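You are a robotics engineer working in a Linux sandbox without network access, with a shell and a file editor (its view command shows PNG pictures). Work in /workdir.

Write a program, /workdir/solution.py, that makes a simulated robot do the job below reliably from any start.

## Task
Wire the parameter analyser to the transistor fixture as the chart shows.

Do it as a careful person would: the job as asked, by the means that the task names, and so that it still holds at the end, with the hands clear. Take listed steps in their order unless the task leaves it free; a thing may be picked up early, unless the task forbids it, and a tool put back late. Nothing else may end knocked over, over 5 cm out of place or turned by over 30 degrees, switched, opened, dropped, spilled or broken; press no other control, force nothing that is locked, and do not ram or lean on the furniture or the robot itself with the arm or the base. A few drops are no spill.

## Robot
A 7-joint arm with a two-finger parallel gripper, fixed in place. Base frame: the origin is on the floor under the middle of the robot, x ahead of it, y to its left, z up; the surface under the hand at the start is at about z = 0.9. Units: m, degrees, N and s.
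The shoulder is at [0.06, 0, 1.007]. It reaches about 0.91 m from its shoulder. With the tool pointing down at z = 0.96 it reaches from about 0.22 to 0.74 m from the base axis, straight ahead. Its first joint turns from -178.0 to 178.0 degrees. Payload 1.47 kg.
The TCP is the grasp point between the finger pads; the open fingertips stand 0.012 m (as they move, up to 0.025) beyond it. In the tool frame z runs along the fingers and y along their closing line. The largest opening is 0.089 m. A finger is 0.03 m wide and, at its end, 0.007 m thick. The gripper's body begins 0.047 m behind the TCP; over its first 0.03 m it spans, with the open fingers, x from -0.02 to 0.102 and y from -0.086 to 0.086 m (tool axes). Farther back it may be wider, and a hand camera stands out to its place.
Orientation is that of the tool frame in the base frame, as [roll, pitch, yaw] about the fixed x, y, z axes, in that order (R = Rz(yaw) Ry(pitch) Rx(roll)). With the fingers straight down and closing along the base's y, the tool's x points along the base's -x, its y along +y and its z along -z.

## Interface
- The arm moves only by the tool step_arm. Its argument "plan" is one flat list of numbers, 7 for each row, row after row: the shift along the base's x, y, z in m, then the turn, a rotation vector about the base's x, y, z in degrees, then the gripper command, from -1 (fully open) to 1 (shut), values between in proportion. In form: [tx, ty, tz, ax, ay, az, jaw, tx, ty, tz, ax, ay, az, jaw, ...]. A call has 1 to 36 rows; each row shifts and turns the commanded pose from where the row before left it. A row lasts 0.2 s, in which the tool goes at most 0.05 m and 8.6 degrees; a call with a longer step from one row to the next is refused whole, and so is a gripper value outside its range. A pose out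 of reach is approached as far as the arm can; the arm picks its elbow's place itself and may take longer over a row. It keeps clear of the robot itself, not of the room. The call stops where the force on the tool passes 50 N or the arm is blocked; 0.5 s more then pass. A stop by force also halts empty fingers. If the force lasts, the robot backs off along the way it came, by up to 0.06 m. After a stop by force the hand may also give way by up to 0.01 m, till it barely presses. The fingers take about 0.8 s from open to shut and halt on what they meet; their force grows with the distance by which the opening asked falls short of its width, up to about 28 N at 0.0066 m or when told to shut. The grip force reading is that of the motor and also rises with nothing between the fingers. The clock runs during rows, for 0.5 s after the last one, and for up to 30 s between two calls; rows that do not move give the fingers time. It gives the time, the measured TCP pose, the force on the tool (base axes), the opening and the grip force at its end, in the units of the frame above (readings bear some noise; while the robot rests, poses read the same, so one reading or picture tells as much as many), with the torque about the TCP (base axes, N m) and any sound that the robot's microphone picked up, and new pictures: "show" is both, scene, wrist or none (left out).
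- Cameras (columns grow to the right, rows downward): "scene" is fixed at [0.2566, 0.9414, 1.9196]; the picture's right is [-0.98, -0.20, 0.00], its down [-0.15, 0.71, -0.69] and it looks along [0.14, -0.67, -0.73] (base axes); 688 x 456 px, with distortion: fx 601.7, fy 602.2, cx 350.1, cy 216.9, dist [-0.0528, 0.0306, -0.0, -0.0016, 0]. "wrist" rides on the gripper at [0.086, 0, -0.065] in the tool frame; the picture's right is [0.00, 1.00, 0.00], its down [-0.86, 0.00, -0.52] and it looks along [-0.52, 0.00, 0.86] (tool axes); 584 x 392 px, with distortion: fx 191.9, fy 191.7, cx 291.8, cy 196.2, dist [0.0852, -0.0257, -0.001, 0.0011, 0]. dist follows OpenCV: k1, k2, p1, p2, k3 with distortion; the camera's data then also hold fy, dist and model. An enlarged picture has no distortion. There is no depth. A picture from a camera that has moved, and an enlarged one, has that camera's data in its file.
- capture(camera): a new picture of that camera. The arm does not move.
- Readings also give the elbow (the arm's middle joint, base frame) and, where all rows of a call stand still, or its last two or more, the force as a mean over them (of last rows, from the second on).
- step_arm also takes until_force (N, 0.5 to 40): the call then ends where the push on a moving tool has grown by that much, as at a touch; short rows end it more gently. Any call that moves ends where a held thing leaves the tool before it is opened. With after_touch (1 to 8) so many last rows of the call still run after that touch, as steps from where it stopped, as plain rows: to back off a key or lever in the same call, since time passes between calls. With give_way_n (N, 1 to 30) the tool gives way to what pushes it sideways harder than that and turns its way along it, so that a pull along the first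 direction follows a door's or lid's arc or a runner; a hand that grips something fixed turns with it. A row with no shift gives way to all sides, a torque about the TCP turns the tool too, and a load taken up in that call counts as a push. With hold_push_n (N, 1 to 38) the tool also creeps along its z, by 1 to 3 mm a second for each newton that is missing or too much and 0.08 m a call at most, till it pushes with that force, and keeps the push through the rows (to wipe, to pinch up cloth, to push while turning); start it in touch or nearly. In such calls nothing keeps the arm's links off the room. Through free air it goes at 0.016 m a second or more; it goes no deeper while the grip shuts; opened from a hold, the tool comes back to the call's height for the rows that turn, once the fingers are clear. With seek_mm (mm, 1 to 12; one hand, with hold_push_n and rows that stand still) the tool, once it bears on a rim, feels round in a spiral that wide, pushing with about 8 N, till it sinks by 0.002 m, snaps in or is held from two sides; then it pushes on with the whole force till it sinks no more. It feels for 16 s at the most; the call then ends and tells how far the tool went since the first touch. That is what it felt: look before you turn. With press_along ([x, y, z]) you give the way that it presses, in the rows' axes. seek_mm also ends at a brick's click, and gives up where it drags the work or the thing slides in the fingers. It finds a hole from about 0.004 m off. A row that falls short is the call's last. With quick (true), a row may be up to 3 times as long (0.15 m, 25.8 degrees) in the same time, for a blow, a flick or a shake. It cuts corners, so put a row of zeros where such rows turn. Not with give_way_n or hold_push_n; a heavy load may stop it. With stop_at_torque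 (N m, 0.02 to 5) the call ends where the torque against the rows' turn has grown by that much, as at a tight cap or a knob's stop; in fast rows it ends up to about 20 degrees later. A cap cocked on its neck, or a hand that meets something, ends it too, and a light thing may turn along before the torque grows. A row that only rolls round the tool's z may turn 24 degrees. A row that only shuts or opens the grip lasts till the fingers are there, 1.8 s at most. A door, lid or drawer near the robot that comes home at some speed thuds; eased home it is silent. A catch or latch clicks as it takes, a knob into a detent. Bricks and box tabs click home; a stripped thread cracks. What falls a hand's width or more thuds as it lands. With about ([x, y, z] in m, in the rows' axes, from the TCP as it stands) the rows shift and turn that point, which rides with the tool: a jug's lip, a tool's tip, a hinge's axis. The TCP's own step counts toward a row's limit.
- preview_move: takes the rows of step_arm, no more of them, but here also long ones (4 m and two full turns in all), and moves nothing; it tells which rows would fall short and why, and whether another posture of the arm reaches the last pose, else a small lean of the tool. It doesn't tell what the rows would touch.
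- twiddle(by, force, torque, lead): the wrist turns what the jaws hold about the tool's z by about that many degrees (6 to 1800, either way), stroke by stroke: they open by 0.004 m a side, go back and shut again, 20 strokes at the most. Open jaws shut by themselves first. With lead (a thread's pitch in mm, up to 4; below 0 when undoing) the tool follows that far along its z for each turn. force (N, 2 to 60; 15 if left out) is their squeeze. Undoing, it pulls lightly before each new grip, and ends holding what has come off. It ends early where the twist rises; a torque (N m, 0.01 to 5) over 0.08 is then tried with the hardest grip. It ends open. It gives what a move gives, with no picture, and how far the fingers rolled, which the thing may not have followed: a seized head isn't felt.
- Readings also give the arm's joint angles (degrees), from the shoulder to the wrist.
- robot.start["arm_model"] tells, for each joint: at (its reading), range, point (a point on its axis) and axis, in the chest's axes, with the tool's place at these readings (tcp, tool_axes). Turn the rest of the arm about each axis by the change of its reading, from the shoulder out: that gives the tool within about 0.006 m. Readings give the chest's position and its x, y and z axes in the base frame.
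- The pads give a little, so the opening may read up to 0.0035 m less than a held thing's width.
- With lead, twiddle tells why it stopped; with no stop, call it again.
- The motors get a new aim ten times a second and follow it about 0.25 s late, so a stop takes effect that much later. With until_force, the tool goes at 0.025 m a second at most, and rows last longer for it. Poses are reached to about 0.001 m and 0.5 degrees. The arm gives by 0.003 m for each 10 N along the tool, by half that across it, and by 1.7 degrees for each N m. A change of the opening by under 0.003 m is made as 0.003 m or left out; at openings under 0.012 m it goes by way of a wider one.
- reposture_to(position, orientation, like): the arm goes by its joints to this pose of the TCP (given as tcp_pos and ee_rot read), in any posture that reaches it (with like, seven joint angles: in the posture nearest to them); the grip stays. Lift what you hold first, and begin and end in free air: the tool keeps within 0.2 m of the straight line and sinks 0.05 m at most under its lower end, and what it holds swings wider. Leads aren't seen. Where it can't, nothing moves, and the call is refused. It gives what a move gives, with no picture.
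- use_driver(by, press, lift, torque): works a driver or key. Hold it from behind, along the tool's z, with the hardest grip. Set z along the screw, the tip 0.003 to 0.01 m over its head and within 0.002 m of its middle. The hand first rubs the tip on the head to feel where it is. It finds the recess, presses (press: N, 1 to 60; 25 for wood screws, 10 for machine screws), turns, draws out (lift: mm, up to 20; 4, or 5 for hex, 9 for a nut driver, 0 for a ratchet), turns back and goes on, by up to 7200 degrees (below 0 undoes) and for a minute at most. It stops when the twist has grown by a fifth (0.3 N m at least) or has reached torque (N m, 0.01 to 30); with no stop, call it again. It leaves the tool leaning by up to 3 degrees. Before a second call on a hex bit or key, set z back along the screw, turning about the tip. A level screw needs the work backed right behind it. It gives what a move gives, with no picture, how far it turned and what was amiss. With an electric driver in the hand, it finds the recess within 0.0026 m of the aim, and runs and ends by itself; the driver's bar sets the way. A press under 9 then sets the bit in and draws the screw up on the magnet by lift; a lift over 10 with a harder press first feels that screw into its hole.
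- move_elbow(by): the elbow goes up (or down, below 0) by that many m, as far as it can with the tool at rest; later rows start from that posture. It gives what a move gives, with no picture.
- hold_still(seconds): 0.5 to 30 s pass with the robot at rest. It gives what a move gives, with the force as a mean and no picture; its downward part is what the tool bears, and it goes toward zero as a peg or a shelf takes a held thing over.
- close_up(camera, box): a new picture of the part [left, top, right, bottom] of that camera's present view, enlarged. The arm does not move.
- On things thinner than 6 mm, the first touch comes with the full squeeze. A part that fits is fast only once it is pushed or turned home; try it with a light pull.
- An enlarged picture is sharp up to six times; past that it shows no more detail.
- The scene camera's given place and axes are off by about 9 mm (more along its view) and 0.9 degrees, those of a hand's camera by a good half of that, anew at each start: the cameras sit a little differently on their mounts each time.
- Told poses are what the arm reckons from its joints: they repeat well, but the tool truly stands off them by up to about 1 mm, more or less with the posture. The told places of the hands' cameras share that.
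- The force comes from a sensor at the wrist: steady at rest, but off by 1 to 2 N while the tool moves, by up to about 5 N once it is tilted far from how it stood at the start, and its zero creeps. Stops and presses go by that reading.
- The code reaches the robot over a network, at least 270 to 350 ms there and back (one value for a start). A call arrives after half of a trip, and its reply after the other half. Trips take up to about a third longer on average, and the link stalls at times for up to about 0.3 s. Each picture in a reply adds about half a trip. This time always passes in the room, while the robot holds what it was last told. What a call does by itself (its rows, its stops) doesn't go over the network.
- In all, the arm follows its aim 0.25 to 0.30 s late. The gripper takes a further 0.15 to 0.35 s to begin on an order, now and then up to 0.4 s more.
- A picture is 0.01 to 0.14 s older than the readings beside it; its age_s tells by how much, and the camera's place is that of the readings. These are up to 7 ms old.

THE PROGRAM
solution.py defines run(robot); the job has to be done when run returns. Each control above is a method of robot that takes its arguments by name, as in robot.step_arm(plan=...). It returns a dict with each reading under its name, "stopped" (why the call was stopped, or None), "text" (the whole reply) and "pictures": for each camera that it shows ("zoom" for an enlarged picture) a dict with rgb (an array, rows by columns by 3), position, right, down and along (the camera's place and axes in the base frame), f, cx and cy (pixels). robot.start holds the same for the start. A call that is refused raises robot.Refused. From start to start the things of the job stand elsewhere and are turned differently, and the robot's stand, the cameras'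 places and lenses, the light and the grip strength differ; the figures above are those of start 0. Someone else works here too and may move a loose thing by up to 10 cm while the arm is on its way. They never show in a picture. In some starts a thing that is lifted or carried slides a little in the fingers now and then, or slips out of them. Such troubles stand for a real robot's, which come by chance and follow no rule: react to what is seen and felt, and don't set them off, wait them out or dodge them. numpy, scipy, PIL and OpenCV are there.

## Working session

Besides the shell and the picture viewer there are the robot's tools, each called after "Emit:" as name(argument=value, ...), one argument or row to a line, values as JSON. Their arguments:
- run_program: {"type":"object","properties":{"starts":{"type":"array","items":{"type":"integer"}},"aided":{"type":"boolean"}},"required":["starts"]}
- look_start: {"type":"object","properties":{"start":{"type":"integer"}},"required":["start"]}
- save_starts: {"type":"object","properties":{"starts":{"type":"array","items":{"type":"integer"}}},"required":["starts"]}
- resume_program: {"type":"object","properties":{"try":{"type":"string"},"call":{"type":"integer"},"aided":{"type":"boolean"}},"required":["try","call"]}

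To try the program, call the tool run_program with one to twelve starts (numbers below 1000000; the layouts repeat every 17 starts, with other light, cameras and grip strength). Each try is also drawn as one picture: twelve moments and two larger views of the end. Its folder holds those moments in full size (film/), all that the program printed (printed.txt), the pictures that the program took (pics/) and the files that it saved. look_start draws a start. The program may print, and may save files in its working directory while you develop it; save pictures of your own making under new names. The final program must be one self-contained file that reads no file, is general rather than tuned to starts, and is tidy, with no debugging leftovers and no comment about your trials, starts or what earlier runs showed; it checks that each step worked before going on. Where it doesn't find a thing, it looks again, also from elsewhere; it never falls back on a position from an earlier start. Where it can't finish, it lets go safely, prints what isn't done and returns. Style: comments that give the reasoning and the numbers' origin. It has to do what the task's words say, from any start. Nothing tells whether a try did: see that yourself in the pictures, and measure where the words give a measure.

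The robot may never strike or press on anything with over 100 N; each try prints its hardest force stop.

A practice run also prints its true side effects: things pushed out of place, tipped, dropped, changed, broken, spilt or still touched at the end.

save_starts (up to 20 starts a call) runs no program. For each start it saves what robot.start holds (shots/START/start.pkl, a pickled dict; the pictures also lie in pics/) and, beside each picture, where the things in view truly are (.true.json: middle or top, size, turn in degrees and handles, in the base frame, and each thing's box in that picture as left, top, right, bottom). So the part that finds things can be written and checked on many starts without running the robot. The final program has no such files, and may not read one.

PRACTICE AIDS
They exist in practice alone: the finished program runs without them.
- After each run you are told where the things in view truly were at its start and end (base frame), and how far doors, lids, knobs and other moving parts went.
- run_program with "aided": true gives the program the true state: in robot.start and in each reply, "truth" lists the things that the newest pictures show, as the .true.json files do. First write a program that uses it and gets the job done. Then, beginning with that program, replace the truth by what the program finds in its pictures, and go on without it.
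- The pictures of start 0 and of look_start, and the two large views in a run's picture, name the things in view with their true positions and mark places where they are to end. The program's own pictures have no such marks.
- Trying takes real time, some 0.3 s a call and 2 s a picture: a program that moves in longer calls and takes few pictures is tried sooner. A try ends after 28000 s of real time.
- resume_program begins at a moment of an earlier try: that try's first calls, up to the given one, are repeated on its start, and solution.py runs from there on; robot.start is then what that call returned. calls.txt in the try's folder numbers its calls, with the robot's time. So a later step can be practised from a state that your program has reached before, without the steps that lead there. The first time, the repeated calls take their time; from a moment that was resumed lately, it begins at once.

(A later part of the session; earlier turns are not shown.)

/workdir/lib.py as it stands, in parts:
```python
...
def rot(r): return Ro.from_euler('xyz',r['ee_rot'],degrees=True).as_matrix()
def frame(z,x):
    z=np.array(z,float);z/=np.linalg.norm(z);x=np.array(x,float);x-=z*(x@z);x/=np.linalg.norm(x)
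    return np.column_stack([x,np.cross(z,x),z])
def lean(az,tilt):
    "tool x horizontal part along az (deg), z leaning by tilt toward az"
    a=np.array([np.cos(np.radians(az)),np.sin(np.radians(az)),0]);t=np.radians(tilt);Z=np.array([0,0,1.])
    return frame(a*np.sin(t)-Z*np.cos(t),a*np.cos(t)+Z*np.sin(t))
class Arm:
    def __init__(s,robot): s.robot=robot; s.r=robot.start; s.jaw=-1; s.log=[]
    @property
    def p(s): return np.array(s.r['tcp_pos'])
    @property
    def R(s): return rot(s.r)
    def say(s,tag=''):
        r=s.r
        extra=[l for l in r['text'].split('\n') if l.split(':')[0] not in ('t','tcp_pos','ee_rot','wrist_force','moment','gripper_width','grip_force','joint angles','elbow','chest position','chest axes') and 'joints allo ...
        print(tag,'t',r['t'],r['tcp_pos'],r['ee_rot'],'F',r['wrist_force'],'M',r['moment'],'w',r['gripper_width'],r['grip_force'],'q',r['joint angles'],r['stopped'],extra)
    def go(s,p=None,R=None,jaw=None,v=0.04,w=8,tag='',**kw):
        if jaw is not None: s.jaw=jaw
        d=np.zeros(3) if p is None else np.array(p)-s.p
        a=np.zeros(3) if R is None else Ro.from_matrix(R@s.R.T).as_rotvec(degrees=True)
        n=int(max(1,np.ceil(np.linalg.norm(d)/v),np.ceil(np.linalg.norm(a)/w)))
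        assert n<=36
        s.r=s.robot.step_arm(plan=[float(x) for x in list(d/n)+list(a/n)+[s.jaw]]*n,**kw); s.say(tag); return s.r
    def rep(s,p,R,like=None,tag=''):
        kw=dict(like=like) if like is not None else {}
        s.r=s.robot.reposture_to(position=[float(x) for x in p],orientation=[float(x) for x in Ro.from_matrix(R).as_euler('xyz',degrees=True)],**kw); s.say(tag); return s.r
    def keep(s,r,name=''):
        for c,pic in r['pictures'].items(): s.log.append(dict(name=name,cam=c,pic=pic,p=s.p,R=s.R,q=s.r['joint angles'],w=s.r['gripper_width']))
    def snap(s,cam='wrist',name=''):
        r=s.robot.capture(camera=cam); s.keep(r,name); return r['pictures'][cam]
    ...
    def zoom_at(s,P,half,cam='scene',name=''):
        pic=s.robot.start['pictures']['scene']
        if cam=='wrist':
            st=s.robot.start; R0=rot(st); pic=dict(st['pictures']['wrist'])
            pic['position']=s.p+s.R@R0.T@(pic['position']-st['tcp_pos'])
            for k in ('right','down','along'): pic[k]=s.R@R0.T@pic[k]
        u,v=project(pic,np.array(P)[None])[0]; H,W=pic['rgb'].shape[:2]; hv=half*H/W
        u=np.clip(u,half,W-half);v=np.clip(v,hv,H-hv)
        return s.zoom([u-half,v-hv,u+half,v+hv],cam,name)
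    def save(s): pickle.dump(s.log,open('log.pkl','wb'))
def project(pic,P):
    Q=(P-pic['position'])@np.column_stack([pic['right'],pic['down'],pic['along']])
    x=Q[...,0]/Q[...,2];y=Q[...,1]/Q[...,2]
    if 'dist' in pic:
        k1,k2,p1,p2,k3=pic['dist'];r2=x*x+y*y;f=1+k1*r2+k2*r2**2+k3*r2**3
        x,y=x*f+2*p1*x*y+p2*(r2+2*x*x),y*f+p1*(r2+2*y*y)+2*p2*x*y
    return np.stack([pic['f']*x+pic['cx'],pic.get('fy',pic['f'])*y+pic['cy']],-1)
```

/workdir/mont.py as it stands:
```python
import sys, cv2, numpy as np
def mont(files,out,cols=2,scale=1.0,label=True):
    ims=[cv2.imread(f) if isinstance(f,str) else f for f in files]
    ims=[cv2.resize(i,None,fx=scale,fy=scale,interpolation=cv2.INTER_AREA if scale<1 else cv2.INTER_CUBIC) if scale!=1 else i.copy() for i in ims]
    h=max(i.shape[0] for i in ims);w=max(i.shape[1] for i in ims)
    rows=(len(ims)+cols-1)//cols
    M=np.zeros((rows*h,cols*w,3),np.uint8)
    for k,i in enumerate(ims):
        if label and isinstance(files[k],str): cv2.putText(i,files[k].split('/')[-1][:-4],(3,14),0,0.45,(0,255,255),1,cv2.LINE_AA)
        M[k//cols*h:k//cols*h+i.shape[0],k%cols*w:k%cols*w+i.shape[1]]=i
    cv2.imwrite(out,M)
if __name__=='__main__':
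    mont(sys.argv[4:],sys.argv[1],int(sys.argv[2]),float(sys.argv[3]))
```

View /workdir/v/a.png

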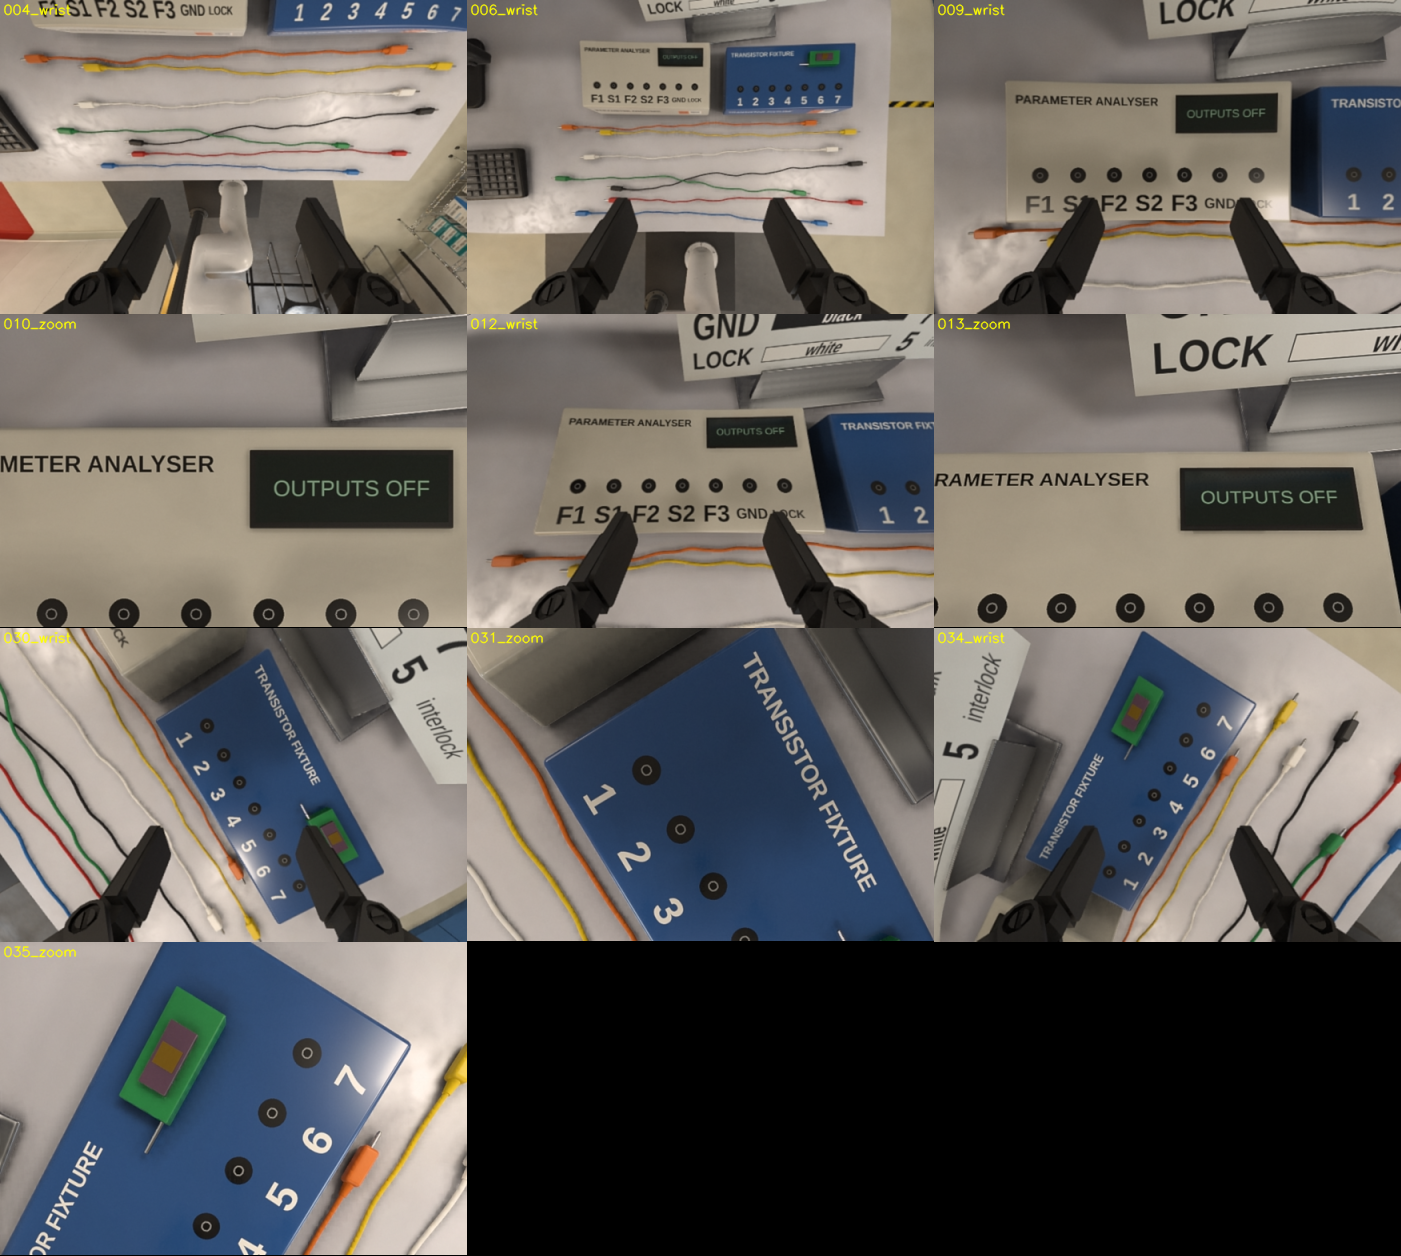

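View /workdir/v/b.png

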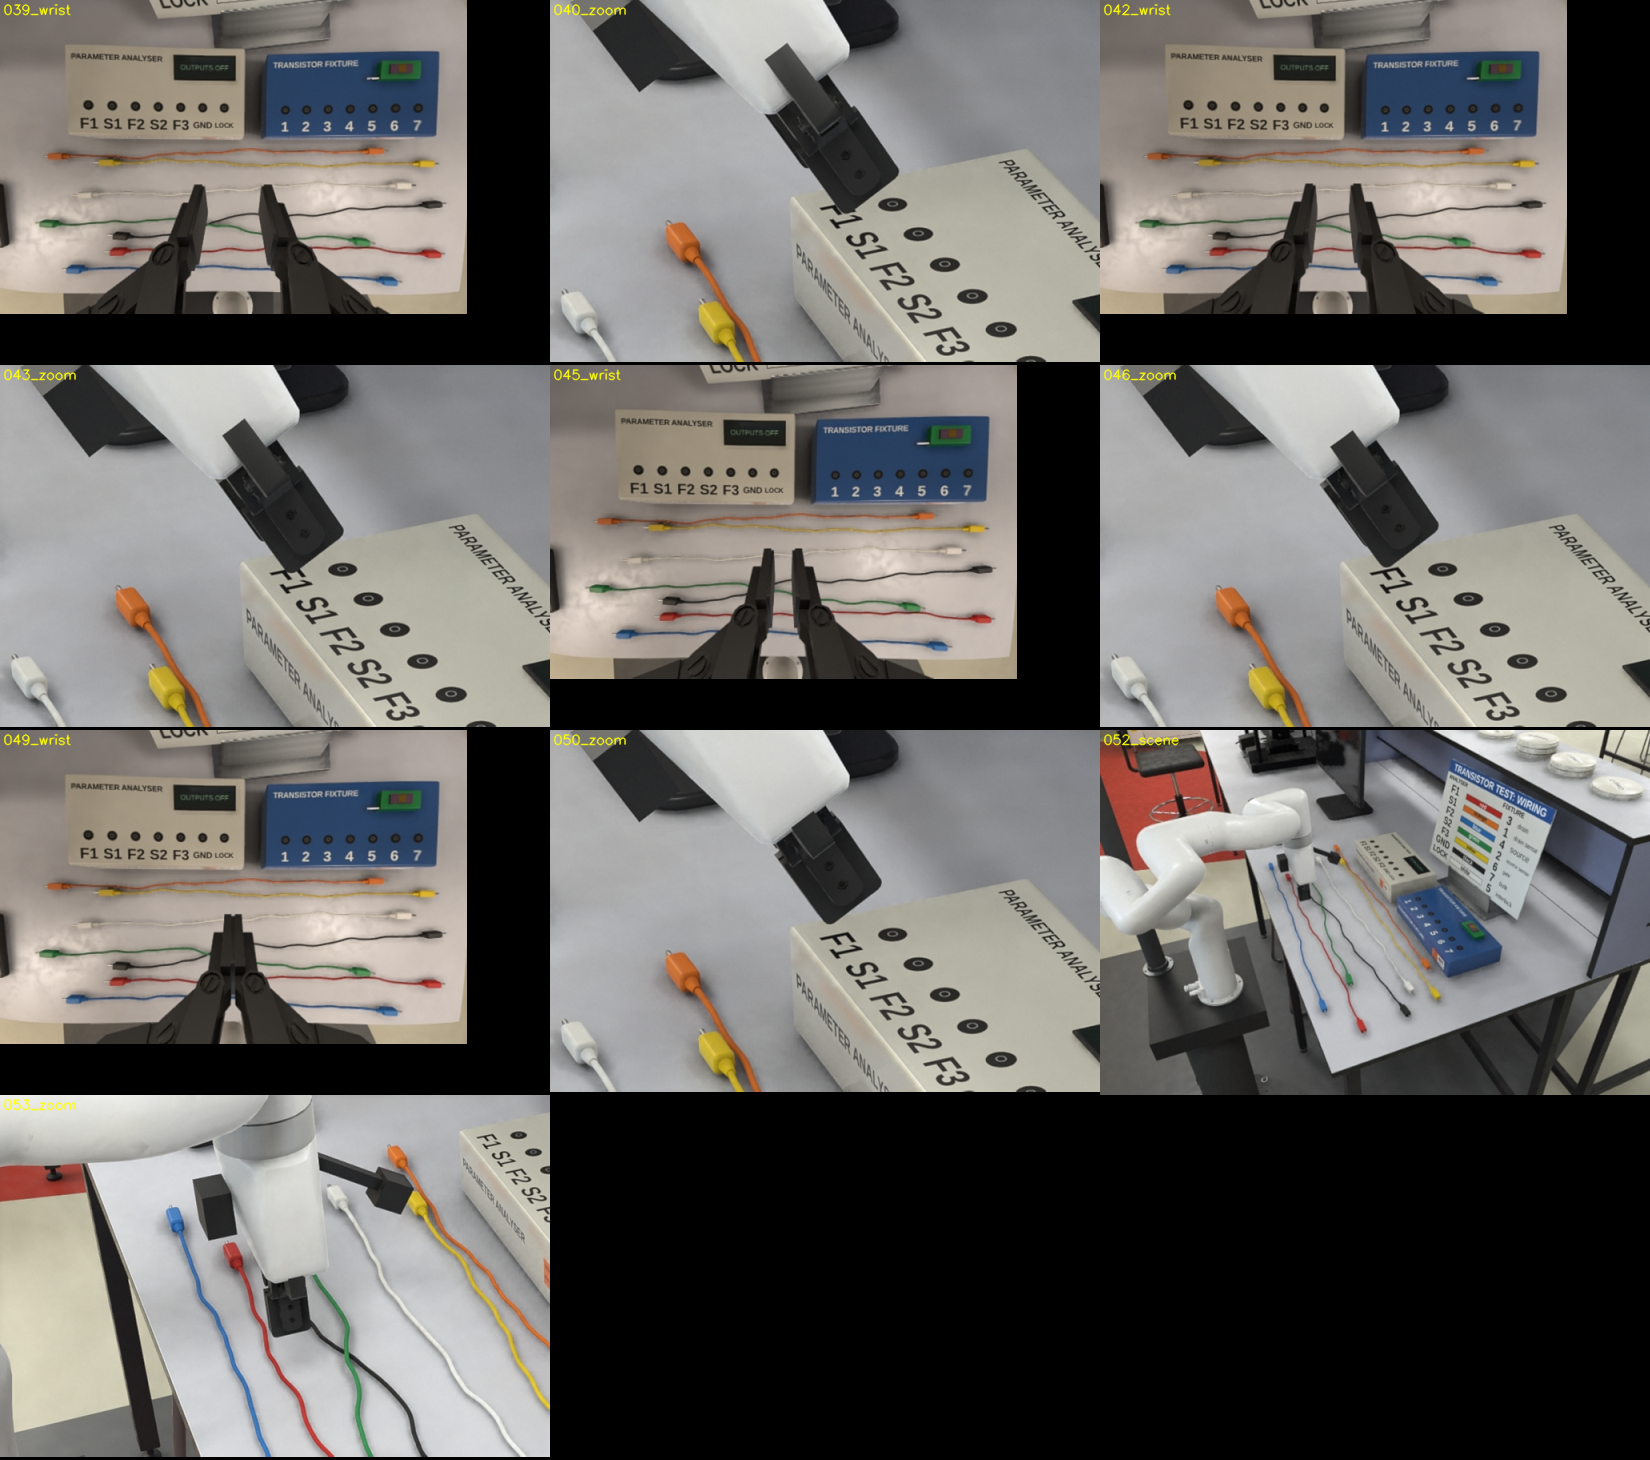

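```bash
cd /workdir && cat > ba1.py <<'EOF'
from lib import *
from scipy.optimize import least_squares
from scipy import ndimage as ni
np.set_printoptions(precision=4,suppress=True,linewidth=200)
L=pickle.load(open('runs/003_start1/log.pkl','rb'))
W=[l for l in L if l['cam']=='wrist']
for l in W:
    p=l['pic'];C=np.column_stack([p['right'],p['down'],p['along']])
    print(l['R'].T@(p['position']-l['p']),(l['R'].T@C)[:,2],(l['R'].T@C)[:,0],p['age_s'])
def ortho(pic,x0,x1,y0,y1,z,res):
    xs=np.arange(x1,x0,-res);ys=np.arange(y1,y0,-res)
    X,Y=np.meshgrid(xs,ys,indexing='ij');P=np.dstack([X,Y,np.full_like(X,z)])
    uv=project(pic,P).astype(np.float32)
    return cv2.remap(pic['rgb'],uv[...,0],uv[...,1],cv2.INTER_CUBIC),P
ims=[]
for l in W[2:10:2]:
    im,P=ortho(l['pic'],0.55,0.76,-0.36,0.28,0.95,0.0005); ims.append(im[...,::-1])
cv2.imwrite('v/a.png',np.vstack(ims))
EOF
python3 ba1.py
```

```text
[ 0.0865 -0.0007 -0.0651] [-0.5188  0.0016  0.8549] [ 0.0028  1.     -0.0002] 0.028
[ 0.0871 -0.0007 -0.0655] [-0.5189  0.0002  0.8549] [0.0007 1.     0.0003] 0.016
[ 0.0866 -0.0009 -0.0641] [-0.5193 -0.0006  0.8546] [0.0017 1.     0.0017] 0.031
[ 0.0873 -0.0011 -0.0658] [-0.5192 -0.0011  0.8546] [0.002  1.     0.0025] 0.026
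[ 0.0871 -0.0004 -0.065 ] [-0.518  -0.0022  0.8554] [-0.0002  1.      0.0026] 0.017
[ 0.0857 -0.0003 -0.0656] [-0.5184  0.0021  0.8551] [ 0.002   1.     -0.0013] 0.037
[ 0.0874 -0.0006 -0.0658] [-0.5177  0.0034  0.8556] [-0.0001  1.     -0.0041] 0.034
[ 0.0869 -0.0007 -0.0653] [-0.5176  0.0007  0.8556] [ 0.0013  1.     -0.0001] 0.026
[ 0.0885  0.     -0.0653] [-0.5194 -0.0012  0.8546] [0.0035 1.     0.0035] 0.034
[ 0.086  -0.0008 -0.0655] [-0.5184  0.0027  0.8552] [ 0.0042  1.0001 -0.0006] 0.018
[ 0.0867 -0.0008 -0.0655] [-0.5181  0.0011  0.8553] [ 0.0008  1.     -0.0008] 0.021
[ 0.0867 -0.0008 -0.0655] [-0.5181  0.0011  0.8553] [ 0.0008  1.     -0.0008] 0.042
[ 0.0868 -0.0007 -0.0653] [-0.5195  0.0011  0.8544] [ 0.0008  1.     -0.0008] 0.018
[ 0.0868 -0.0007 -0.0653] [-0.5195  0.0011  0.8544] [ 0.0008  1.     -0.0008] 0.016
```

View /workdir/v/a.png

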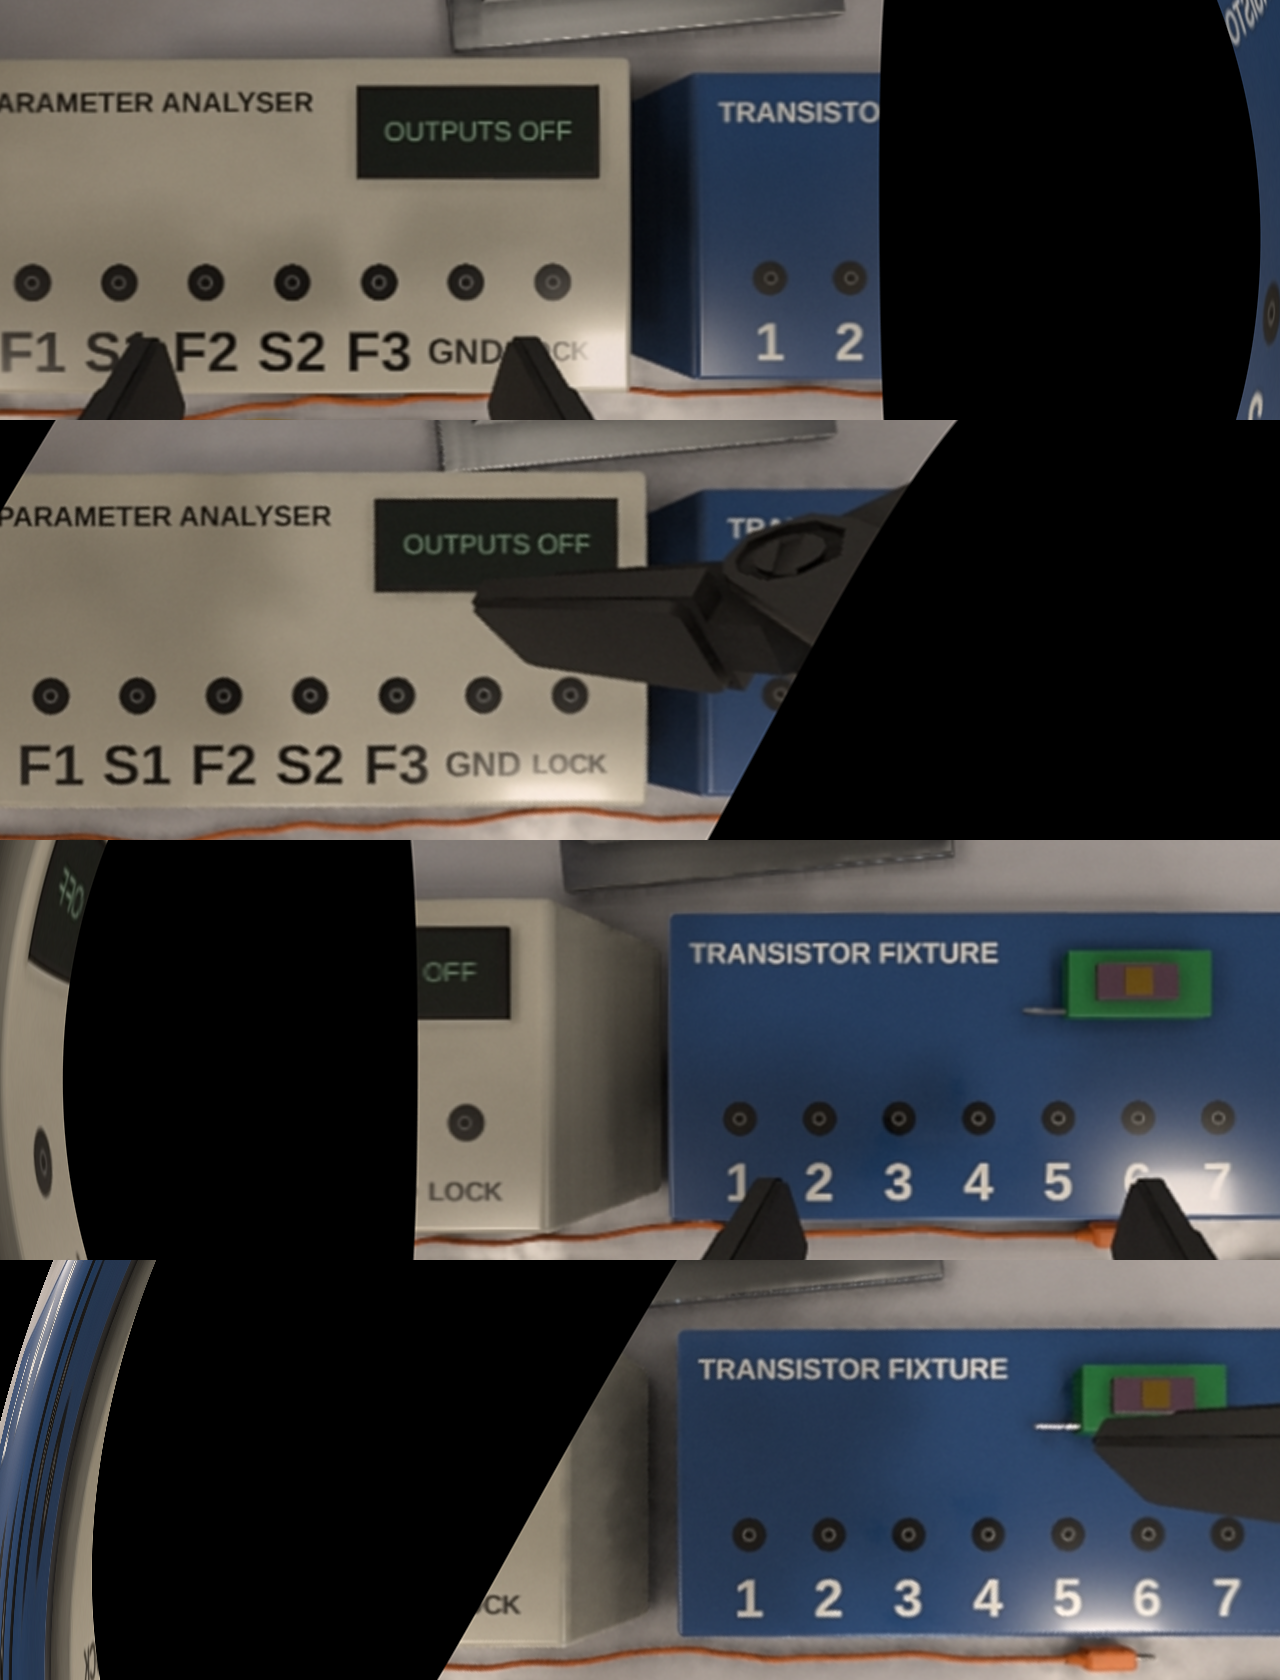

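```bash
cd /workdir && cat > ba1.py <<'EOF'
from lib import *
from scipy.optimize import least_squares
from scipy import ndimage as ni
np.set_printoptions(precision=4,suppress=True,linewidth=200)
L=pickle.load(open('runs/003_start1/log.pkl','rb'))
W=[l for l in L if l['cam']=='wrist'][1:11]
def ortho(pic,x0,x1,y0,y1,z,res):
    xs=np.arange(x1,x0,-res);ys=np.arange(y1,y0,-res)
    X,Y=np.meshgrid(xs,ys,indexing='ij');P=np.dstack([X,Y,np.full_like(X,z)])
    uv=project(pic,P).astype(np.float32)
    Q=(P-pic['position'])@np.column_stack([pic['right'],pic['down'],pic['along']])
    uv[np.hypot(Q[...,0],Q[...,1])>1.7*Q[...,2]]=-10
    return cv2.remap(pic['rgb'],uv[...,0],uv[...,1],cv2.INTER_CUBIC),P
S0=np.array([[0.62,0.265-0.0433*i,0.95] for i in range(7)]+[[0.62,-0.09-0.04*i,0.95] for i in range(7)])
obs=[]
for k,l in enumerate(W):
    im,P=ortho(l['pic'],0.58,0.66,-0.39,0.32,0.95,0.00025)
    g=im.max(2).astype(np.float32)
    r=np.hypot(*np.mgrid[-50:51,-50:51]); T=np.clip(r-34.5,-2,2).astype(np.float32); M=((r>16)&(r<50)).astype(np.float32)
    c=cv2.matchTemplate(g,T,cv2.TM_CCOEFF_NORMED,mask=M); c=np.nan_to_num(c,posinf=0,neginf=0); c[np.abs(c)>1.001]=0
    pk=np.argwhere((c==ni.maximum_filter(c,41))&(c>0.8))
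    out=[]
    for i,j in pk:
        if not(0<i<c.shape[0]-1 and 0<j<c.shape[1]-1): continue
        di=.5*(c[i-1,j]-c[i+1,j])/(c[i-1,j]-2*c[i,j]+c[i+1,j]);dj=.5*(c[i,j-1]-c[i,j+1])/(c[i,j-1]-2*c[i,j]+c[i,j+1])
        X=P[i+50,j+50]-[di*.00025,dj*.00025,0]
        out.append((X,c[i,j]))
    out.sort(key=lambda o:-o[0][1])
    print(k,[f"{o[0][1]:.3f}" for o in out])
    for X,s in out:
        i=np.argmin(np.linalg.norm(S0-X,axis=1))
        obs.append((k,i,project(l['pic'],X),np.linalg.norm(S0[i]-X)))
def pics(x,mode):
    out=[]
    for l in W:
        p=dict(l['pic']);C=np.column_stack([p['right'],p['down'],p['along']]);pos=p['position']
        if mode=='tcp':
            pos=l['p']+l['R']@[0.086,0,-0.065]; C=l['R']@frame([-0.518,0,0.8554],[0,1,0])
        p['position']=pos+C@x[:3];C=C@Ro.from_rotvec(x[3:6]).as_matrix()
        p['right'],p['down'],p['along']=C.T; out.append(p)
    return out
for mode in ('cam','tcp'):
    def res(x):
        ps=pics(x,mode);S=x[6:].reshape(-1,3)
        return np.concatenate([project(ps[k],S[i])-uv for k,i,uv,_ in obs])
    s=least_squares(res,np.r_[np.zeros(6),S0.ravel()],loss='soft_l1',f_scale=0.5)
    r=s.fun.reshape(-1,2);print(mode,s.x[:6],np.median(np.abs(r)))
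    S=s.x[6:].reshape(-1,3);print(S,np.linalg.norm(np.diff(S,axis=0),axis=1))
    ks=np.array([o[0] for o in obs])
    for k in range(len(W)): print(k,r[ks==k].mean(0),r[ks==k].std(0))
EOF
python3 ba1.py
```

```text
0 ['0.261', '0.220', '0.180', '0.140', '0.099', '0.059', '0.019', '-0.096', '-0.135', '-0.174', '-0.213', '-0.252', '-0.291', '-0.330']
1 ['0.264', '0.221', '0.177', '0.134', '0.091', '0.047', '0.004', '-0.105', '-0.145']
2 ['0.263', '0.220', '0.177', '0.134', '0.091', '0.048', '0.005', '-0.104', '-0.143']
3 ['0.255', '0.211', '0.168', '0.125', '0.082', '0.038', '-0.005']
4 ['0.229', '0.186', '0.143', '0.099', '0.056', '0.013']
5 ['0.047', '-0.090', '-0.130', '-0.169', '-0.209', '-0.249', '-0.289', '-0.329']
6 ['0.045', '-0.090', '-0.130', '-0.169', '-0.209', '-0.249', '-0.288', '-0.328']
7 ['-0.094', '-0.134', '-0.174', '-0.214', '-0.254', '-0.294', '-0.333']
8 ['-0.085', '-0.125', '-0.165', '-0.205', '-0.245', '-0.284', '-0.324']
9 ['0.266', '0.225', '0.184', '0.143', '0.101', '0.060', '0.019', '-0.097', '-0.137', '-0.176', '-0.215', '-0.255', '-0.294', '-0.333']
cam [ 0.0007 -0.0032  0.0028 -0.0005 -0.0013  0.002 ] 0.09957200269712274
[[ 0.6247  0.245   0.9705]
 [ 0.6246  0.2069  0.9706]
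 [ 0.6246  0.1689  0.9706]
 [ 0.6246  0.1309  0.9707]
 [ 0.6247  0.0928  0.9707]
 [ 0.6278  0.0472  0.9471]
 [ 0.6246  0.0168  0.9707]
 [ 0.6248 -0.095   0.9559]
 [ 0.6248 -0.1331  0.9559]
 [ 0.6248 -0.1711  0.9555]
 [ 0.6248 -0.209   0.9556]
 [ 0.6248 -0.2472  0.9555]
 [ 0.6249 -0.2853  0.9555]
 [ 0.6248 -0.3235  0.9554]] [0.0382 0.038  0.038  0.0381 0.0514 0.0387 0.1128 0.0381 0.038  0.0379 0.0382 0.0381 0.0381]
0 [0.5553 0.254 ] [1.4063 0.9097]
1 [-0.0907 -0.4013] [0.0901 1.894 ]
2 [ 0.0408 -0.0066] [0.0869 0.1416]
3 [ 0.1287 -1.0555] [0.0858 2.3292]
4 [-0.0682 -1.2449] [0.1717 2.7191]
5 [ 0.0052 -0.3998] [0.1099 2.0386]
6 [-0.0879 -0.1076] [0.3504 0.1737]
7 [-0.0559 -0.0094] [0.1044 0.0934]
8 [-0.0531 -0.0444] [0.0476 0.057 ]
9 [0.4921 0.1318] [2.102  0.6635]
tcp [ 0.0011 -0.0042  0.0023 -0.0019 -0.0012  0.0017] 0.18487359593005692
[[ 0.6254  0.2442  0.9701]
 [ 0.6252  0.2059  0.9702]
 [ 0.6252  0.1678  0.9702]
 [ 0.6251  0.1297  0.9704]
 [ 0.625   0.0915  0.9706]
 [ 0.6281  0.0459  0.9478]
 [ 0.6249  0.0155  0.9709]
 [ 0.6248 -0.0962  0.9562]
 [ 0.6247 -0.1341  0.956 ]
 [ 0.6249 -0.172   0.9552]
 [ 0.6248 -0.2099  0.955 ]
 [ 0.6248 -0.2482  0.9548]
 [ 0.6249 -0.2864  0.9547]
 [ 0.6248 -0.3247  0.9544]] [0.0382 0.0381 0.0381 0.0382 0.051  0.0383 0.1127 0.0379 0.0379 0.0379 0.0383 0.0382 0.0383]
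0 [0.5111 0.1524] [1.4301 0.8508]
1 [-0.4207 -0.9544] [0.7492 1.8569]
2 [-0.2745  0.0057] [0.5727 0.2126]
3 [-0.1283 -0.4663] [0.0468 2.2288]
4 [-0.0012 -1.2075] [0.2049 2.7381]
5 [ 0.6329 -0.5086] [0.3897 2.3859]
6 [-0.1309  0.0252] [0.4709 0.0935]
7 [-0.0283 -0.2815] [0.4471 0.155 ]
8 [-0.156   0.2732] [0.2612 0.1296]
9 [0.6707 0.1616] [2.1163 0.6046]
```

```bash
cd /workdir && sed -i 's/S0=np.array.*/S0=np.array([[0.6247,0.245-0.038*i,0.97] for i in range(7)]+[[0.6247,-0.095-0.038*i,0.955] for i in range(7)])/' ba1.py && python3 - <<'EOF'
s=open('/workdir/ba1.py').read()
s=s.replace("i=np.argmin(np.linalg.norm(S0-X,axis=1))","i=np.argmin(np.linalg.norm(project(l['pic'],S0)-project(l['pic'],X),axis=1))")
open('/workdir/ba1.py','w').write(s)
EOF
python3 ba1.py | tail -50
```

```text
cam [ 0.0006 -0.0028  0.0033  0.0008 -0.0006  0.0016] 0.08031951251469138
[[ 0.6245  0.2448  0.9702]
 [ 0.6245  0.2066  0.9704]
 [ 0.6245  0.1687  0.9705]
 [ 0.6245  0.1308  0.9706]
 [ 0.6245  0.0928  0.9705]
 [ 0.6246  0.0549  0.9705]
 [ 0.6246  0.0168  0.9702]
 [ 0.6247 -0.0951  0.9554]
 [ 0.6247 -0.1331  0.9554]
 [ 0.6247 -0.1711  0.9555]
 [ 0.6247 -0.2089  0.9556]
 [ 0.6248 -0.247   0.9556]
 [ 0.6249 -0.285   0.9557]
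 [ 0.6248 -0.323   0.9556]] [0.0382 0.0379 0.0378 0.038  0.0379 0.0381 0.1129 0.038  0.038  0.0378 0.0381 0.038  0.038 ]
0 [0.1243 0.0765] [0.052  0.0488]
1 [-0.0358  0.2334] [0.0294 0.0902]
2 [ 0.0402 -0.0009] [0.0738 0.02  ]
3 [ 0.1324 -0.1576] [0.0748 0.0838]
4 [-0.0765 -0.1243] [0.0763 0.0687]
5 [0.0024 0.317 ] [0.1027 0.1871]
6 [ 0.0299 -0.1693] [0.049  0.0478]
7 [-0.0337 -0.0536] [0.1247 0.0332]
8 [-0.0648 -0.0824] [0.0417 0.0434]
9 [-0.0972 -0.058 ] [0.0798 0.0279]
tcp [ 0.0009 -0.0038  0.003  -0.0004 -0.0005  0.0016] 0.15085713320424077
[[ 0.6252  0.2438  0.9698]
 [ 0.625   0.2056  0.97  ]
 [ 0.625   0.1676  0.97  ]
 [ 0.6249  0.1297  0.9702]
 [ 0.6249  0.0915  0.9704]
 [ 0.6248  0.0536  0.9705]
 [ 0.6248  0.0156  0.9704]
 [ 0.6247 -0.0962  0.9556]
 [ 0.6246 -0.1342  0.9556]
 [ 0.6248 -0.172   0.955 ]
 [ 0.6247 -0.2098  0.955 ]
 [ 0.6248 -0.248   0.9549]
 [ 0.6248 -0.2861  0.9548]
 [ 0.6247 -0.3242  0.9546]] [0.0382 0.038  0.038  0.0381 0.0379 0.038  0.1129 0.0379 0.0379 0.0378 0.0382 0.0381 0.0382]
0 [ 0.0665 -0.0109] [0.0976 0.084 ]
1 [-0.3615 -0.3361] [0.7038 0.1183]
2 [-0.2606  0.022 ] [0.6143 0.1902]
3 [-0.1386  0.3939] [0.0557 0.1513]
4 [ 0.012  -0.0427] [0.1214 0.0585]
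5 [0.663  0.2467] [0.3735 0.4354]
6 [0.022  0.0242] [0.0825 0.069 ]
7 [ 0.0052 -0.345 ] [0.4719 0.0686]
8 [-0.1367  0.2459] [0.2628 0.0846]
9 [ 0.0759 -0.0236] [0.1679 0.0981]
```

```bash
cd /workdir
python3 - <<'EOF'
from lib import *
np.set_printoptions(precision=5,suppress=True)
T=[];Rs=[]
for i in range(17):
    d=pickle.load(open(f'shots/{i}/start.pkl','rb'));p=d['pictures']['wrist'];R=rot(d)
    T.append(R.T@(p['position']-d['tcp_pos']));Rs.append(Ro.from_matrix(R.T@np.column_stack([p['right'],p['down'],p['along']])))
print(np.mean(T,0),np.std(T,0),Ro.concatenate(Rs).mean().as_matrix())
T=[];Rs=[]
for i in range(17):
    d=pickle.load(open(f'shots/{i}/start.pkl','rb'));p=d['pictures']['wrist'];m=d['arm_model']
    R=np.array(m['tool_axes']).T
    print(R.T@(p['position']-np.array(m['tcp'])-[0,0,1.007]),R.T@p['along'],R.T@p['right'])
EOF
```

```text
[ 0.08616  0.00014 -0.06549] [0.00063 0.00038 0.00018] [[ 0.00036 -0.85608 -0.51685]
 [ 1.       0.00023  0.00031]
 [-0.00014 -0.51685  0.85608]]
[ 0.08683  0.00017 -0.06556] [-0.51683  0.0011   0.85614] [ 0.0018  1.     -0.0002]
[ 0.08624  0.0008  -0.06558] [-0.51533  0.00033  0.85707] [0.0012 1.     0.0004]
[ 0.0854   0.00008 -0.0655 ] [-0.5175   0.00071  0.8557 ] [ 0.0003  1.     -0.0006]
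[ 0.0873   0.00031 -0.0657 ] [-0.51671  0.00213  0.8561 ] [ 0.0017   1.00001 -0.0014 ]
[ 0.08541  0.00034 -0.06548] [-0.51637 -0.00169  0.8564 ] [-0.0005   1.00001  0.0016 ]
[ 0.08556  0.00035 -0.06552] [-0.51737 -0.0012   0.85574] [-0.      1.      0.0013]
[ 0.0858  -0.00039 -0.06553] [-0.51622  0.00115  0.85638] [ 0.0006  1.     -0.0008]
[ 0.08631 -0.00037 -0.06518] [-0.51707 -0.00087  0.856  ] [0.0013 1.     0.0017]
[ 0.08699  0.00005 -0.06541] [-0.51821 -0.00051  0.85525] [-0.0001  1.      0.0005]
[ 0.08693 -0.00033 -0.0653 ] [-0.51766  0.00127  0.85567] [ 0.0012  1.     -0.0008]
[ 0.08558 -0.00015 -0.06533] [-0.51744  0.00155  0.85576] [ 0.0007  1.     -0.0014]
[ 0.08572  0.00063 -0.06547] [-0.51596  0.00168  0.85655] [ 0.0004  1.     -0.0017]
[ 0.08591  0.00047 -0.06565] [-0.51676 -0.0008   0.85612] [-0.0005  1.      0.0006]
[ 0.08571 -0.00044 -0.06529] [-0.51599 -0.00033  0.85655] [0.0003 1.     0.0006]
[ 0.08554  0.00051 -0.06545] [-0.51731  0.0013   0.85579] [ 0.0008  1.     -0.001 ]
[ 0.08659  0.00055 -0.06529] [-0.51711  0.00143  0.85593] [ 0.0009  1.     -0.001 ]
[ 0.08643  0.0007  -0.06537] [-0.51704 -0.00001  0.85589] [-0.0001  1.     -0.0001]
```

```bash
cd /workdir && python3 - <<'EOF'
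s=open('lib.py').read()
a=s.index('class Arm:');b=s.index('    def say(')
s=s[:a]+'''MP=np.array([0.0861,0,-0.0655]); MR=frame([-0.5169,0,0.8561],[0,1,0])
def axes(pic): return np.column_stack([pic['right'],pic['down'],pic['along']])
def toolpose(pic):
    R=Ro.from_matrix(axes(pic)@MR.T).as_matrix(); return pic['position']-R@MP,R
def fix(pic,x):
    p=dict(pic);C=axes(p);p['position']=p['position']+C@x[:3];C=C@Ro.from_rotvec(x[3:6]).as_matrix()
    p['right'],p['down'],p['along']=C.T; return p
def J(w): return float(1-2*w/0.089)
class Arm:
    def __init__(s,robot):
        s.robot=robot; s.r=robot.start; s.jaw=J(s.r['gripper_width']) if s.r['grip_force']<5 else 1; s.log=[]; s.sync()
        s.jaw=float(np.clip(s.jaw,-1,1))
    def sync(s): s.p=np.array(s.r['tcp_pos']); s.R=rot(s.r)
    def true(s):
        pic=s.snap(); p,R=toolpose(pic); print('   cmd-true',np.round((s.p-p)*1000,2),np.round(Ro.from_matrix(s.R@R.T).as_rotvec(degrees=True),2)); s.p,s.R=p,R; return pic
'''+s[b:]
s=s.replace("**kw); s.say(tag); return s.r\n    def rep","**kw); s.say(tag)\n        s.p=s.p+d; s.R=Ro.from_rotvec(a,degrees=True).as_matrix()@s.R\n        if s.r['stopped']: s.sync()\n        return s.r\n    def rep")
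s=s.replace("**kw); s.say(tag); return s.r\n    def keep","**kw); s.say(tag); s.sync(); return s.r\n    def keep")
a=s.index("        pic=s.robot.start['pictures']['scene']");b=s.index("        u,v=project(pic")
s=s[:a]+'''        if not hasattr(s,'sc'): s.sc=s.snap('scene')
        pic=s.sc
        if cam=='wrist':
            pic=dict(f=191.9,cx=291.8,cy=196.2,dist=[0.0852,-0.0257,-0.001,0.0011,0],rgb=np.zeros((392,584)))
            pic['position']=s.p+s.R@MP; pic['right'],pic['down'],pic['along']=(s.R@MR).T
'''+s[b:]
open('lib.py','w').write(s)
EOF
cat > exp2.py <<'EOF'
def run(robot):
    A=Arm(robot)
    al=50; ca,sa=np.cos(np.radians(al)),np.sin(np.radians(al))
    Z=np.array([0,0,1.]); a=np.array([0,1.,0]); C=np.array([0.334,0.245,0.9065])
    A.go([0.40,0.15,1.2],lean(180,0))
    A.rep([0.38,0.15,1.15],lean(90,30),like=[20,-20,0,80,0,100,-70])
    R=lean(90,al)
    corner=np.array([-0.015,0,0.024])
    G=C+a*(0.011-0.021)+Z*(0.0005-0.0065)-R@corner
    A.go(G+Z*0.08,R,J(0.03)); A.true(); A.zoom_at(C,60,'wrist')
    A.go(G+Z*0.015,R); A.true(); A.zoom_at(C,60,'wrist')
    A.go(G-Z*0.008,R,v=0.002,until_force=3,tag='touch'); print(A.p-G); A.true()
    A.go(A.p+Z*0.0015); A.true(); A.zoom_at(C,58)
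    A.go(jaw=1); A.true(); A.zoom_at(C,58)
    A.go(A.p+Z*0.1); A.true(); A.zoom_at(A.p+A.R@[0.005,0,0.02],60,'wrist');A.zoom_at(A.p,58)
    A.go([0.45,0.24,1.08],lean(90,al-90)); A.true();A.zoom_at(A.p+A.R@[0.005,0,0.02],60,'wrist');A.zoom_at(A.p,100)
    A.go([0.50,0.24,1.08],lean(180,al-90)); A.true();A.zoom_at(A.p+A.R@[0.005,0,0.02],60,'wrist');A.zoom_at(A.p,100)
    A.go([0.60,0.245,1.04]); A.true();A.zoom_at(A.p+A.R@[0.005,0,0.02],60,'wrist');A.zoom_at(A.p,100); A.snap('scene')
    A.save()
EOF
cat lib.py exp2.py > solution.py
```

```text
(no output)
```

Emit:
run_program(
  starts=[1],
)

```text
start 1: the program ran to its end; ended at 33 s after 34 calls; force stops 0; side effects: iv red lead a is still touched; picture: runs/004_start1/film.png
truly, at the start (base frame, m): red lead middle [0.335, -0.087, 0.902]; red plug middle [0.334, 0.245, 0.906], turned 0.0 degrees; red plug middle [0.335, -0.419, 0.906], turned -180.0 degrees; orange lead middle [0.545, 0.034, 0.902]; orange plug middle [0.537, 0.366, 0.906], turned 1.0 degrees; orange plug middle [0.55, -0.298, 0.906], turned -179.0 degrees; blue lead middle [0.289, 0.002, 0.902]; blue plug middle [0.299, 0.334, 0.906], turned -2.0 degrees; blue plug middle [0.275, -0.33, 0.906], turned 178.0 degrees; green lead middle [0.382, 0.055, 0.903]; green plug middle [0.396, 0.386, 0.906], turned -4.0 degrees; green plug middle [0.358, -0.274, 0.906], turned 174.0 degrees; yellow lead middle [0.523, -0.065, 0.902]; yellow plug middle [0.524, 0.267, 0.906], turned 0.0 degrees; yellow plug middle [0.524, -0.397, 0.906], turned -180.0 degrees; black lead middle [0.402, -0.087, 0.902]
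truly, at the end (base frame, m): red lead middle [0.526, 0.016, 0.959]; red plug middle [0.622, 0.244, 1.02], turned 90.0 degrees; red plug middle [0.36, -0.255, 0.907], turned 154.0 degrees; orange lead middle [0.545, 0.034, 0.902]; orange plug middle [0.537, 0.366, 0.906], turned 1.0 degrees; orange plug middle [0.55, -0.298, 0.906], turned -179.0 degrees; blue lead middle [0.289, 0.002, 0.902]; blue plug middle [0.275, -0.33, 0.906], turned 178.0 degrees; green lead middle [0.386, 0.057, 0.903]; green plug middle [0.376, -0.269, 0.906], turned 169.0 degrees; yellow lead middle [0.523, -0.065, 0.902]; yellow plug middle [0.524, 0.267, 0.906], turned 0.0 degrees; yellow plug middle [0.524, -0.397, 0.906], turned -180.0 degrees; black lead middle [0.402, -0.087, 0.902]; black plug middle [0.367, 0.24, 0.906], turned -7.0 degrees; black plug middle [0.439, -0.416, 0.906], turned -174.0 degrees
None []
 t 4.0 [0.3803, 0.1499, 1.1496] [-179.8, -30.1, 90.0] F [-0.2, -0.1, 0.0] M [0.01, -0.01, -0.02] w 0.089 0.1 q [-17.4, -30.6, 15.2, 119.1, 37.7, 92.8, -93.3] None []
 t 6.4 [0.3333, 0.2259, 1.0081] [179.6, -49.8, 89.9] F [-0.3, -0.1, 0.3] M [-0.03, 0.01, -0.04] w 0.0301 0.1 q [-8.8, -39.1, 18.0, 153.7, 65.3, 73.5, -110.0] None []
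   cmd-true [ 0.65 -1.31 -1.14] [0.19 0.15 0.32]
 t 9.5 [0.334, 0.2251, 0.9414] [180.0, -50.1, 90.1] F [-0.3, 0.2, 0.4] M [-0.07, 0.01, -0.04] w 0.0301 0.2 q [-8.8, -31.3, 21.6, 158.6, 71.2, 66.0, -120.7] None []
   cmd-true [0.2  0.   0.58] [-0.01 -0.11 -0.17]
touch t 13.1 [0.334, 0.2246, 0.9274] [-179.9, -50.1, 90.1] F [-0.3, -0.2, 0.7] M [-0.01, 0.01, -0.02] w 0.0301 0.0 q [-8.6, -29.0, 22.1, 159.3, 72.5, 64.0, -123.2] stopped in row 10: the force on the tool changed by as much as was asked; the commanded pose now lies on the row's line, as far along as the tool got ["stopped in row 10: the force on the tool changed by as much as was asked; the commanded pose now lies on the row's line, as far along as the tool got"]
[ 0.00000000e+00 -1.65674751e-03 -1.75692793e-05]
   cmd-true [-0.12 -1.61 -0.34] [ 0.06 -0.09 -0.  ]
 t 14.6 [0.3342, 0.2245, 0.9283] [180.0, -50.0, 90.1] F [0.1, 0.1, 0.2] M [-0.04, 0.05, 0.01] w 0.0301 0.0 q [-8.6, -29.2, 22.1, 159.2, 72.4, 64.2, -123.0] None []
   cmd-true [0.05 0.32 0.5 ] [ 0.01  0.03 -0.01]
 t 17.1 [0.3341, 0.2246, 0.9282] [-179.9, -50.1, 90.1] F [-0.3, 0.0, 0.0] M [-0.01, 0.01, -0.03] w 0.0131 28.1 q [-8.6, -29.2, 22.1, 159.2, 72.4, 64.2, -123.0] None ['mean force: [-0.11, 0.0, 0.15]']
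   cmd-true [0.03 0.01 0.1 ] [ 0.01 -0.02 -0.  ]
 t 19.4 [0.3334, 0.2248, 1.0292] [-179.9, -50.0, 90.0] F [-0.4, -0.3, 0.0] M [-0.01, 0.0, -0.05] w 0.0131 27.5 q [-8.4, -39.6, 16.0, 151.1, 63.1, 76.1, -107.5] None []
   cmd-true [ 0.28 -0.52 -1.  ] [-0.01  0.01 -0.01]
 t 23.9 [0.4509, 0.2385, 1.08] [179.5, 39.6, 89.7] F [0.4, 0.0, 0.6] M [0.03, 0.03, -0.04] w 0.0131 28.7 q [3.2, 28.9, 61.9, 77.5, -46.0, 122.6, -33.0] None []
   cmd-true [-0.66  1.16  0.73] [-0.05  0.11 -0.3 ]
 t 28.5 [0.4996, 0.2395, 1.0805] [179.6, 40.0, 179.8] F [0.6, -0.5, 0.2] M [0.01, 0.13, 0.02] w 0.0131 27.8 q [-64.2, 46.3, 122.9, 126.0, -77.0, 74.8, -99.9] None []
   cmd-true [ 0.13 -0.2   0.06] [-0.27 -0.12  0.04]
 t 31.2 [0.6005, 0.2444, 1.0407] [179.7, 39.9, 179.6] F [0.3, -0.5, 0.6] M [0.03, 0.12, 0.04] w 0.0131 28.6 q [-50.0, 43.6, 100.0, 113.7, -83.0, 64.9, -103.7] None []
   cmd-true [-0.57 -0.04 -0.37] [0.   0.01 0.03]
```

```bash
cd /workdir && P=runs/004_start1/pics; ls $P | grep png | tr '\n' ' '; python3 mont.py v/a.png 3 0.8 $(ls $P/*.png | sed -n '3,$p' | sed -n '3p;5p;8p;10,13p;15,16p;18,24p')
```

```text
000_scene.png 000_wrist.png 005_wrist.png 006_scene.png 007_zoom.png 009_wrist.png 010_zoom.png 013_wrist.png 015_wrist.png 016_zoom.png 018_wrist.png 019_zoom.png 022_wrist.png 023_zoom.png 024_zoom.png 026_wrist.png 027_zoom.png 029_zoom.png 031_wrist.png 032_zoom.png 033_zoom.png 036_wrist.png 037_zoom.png 038_zoom.png 039_scene.png 
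```

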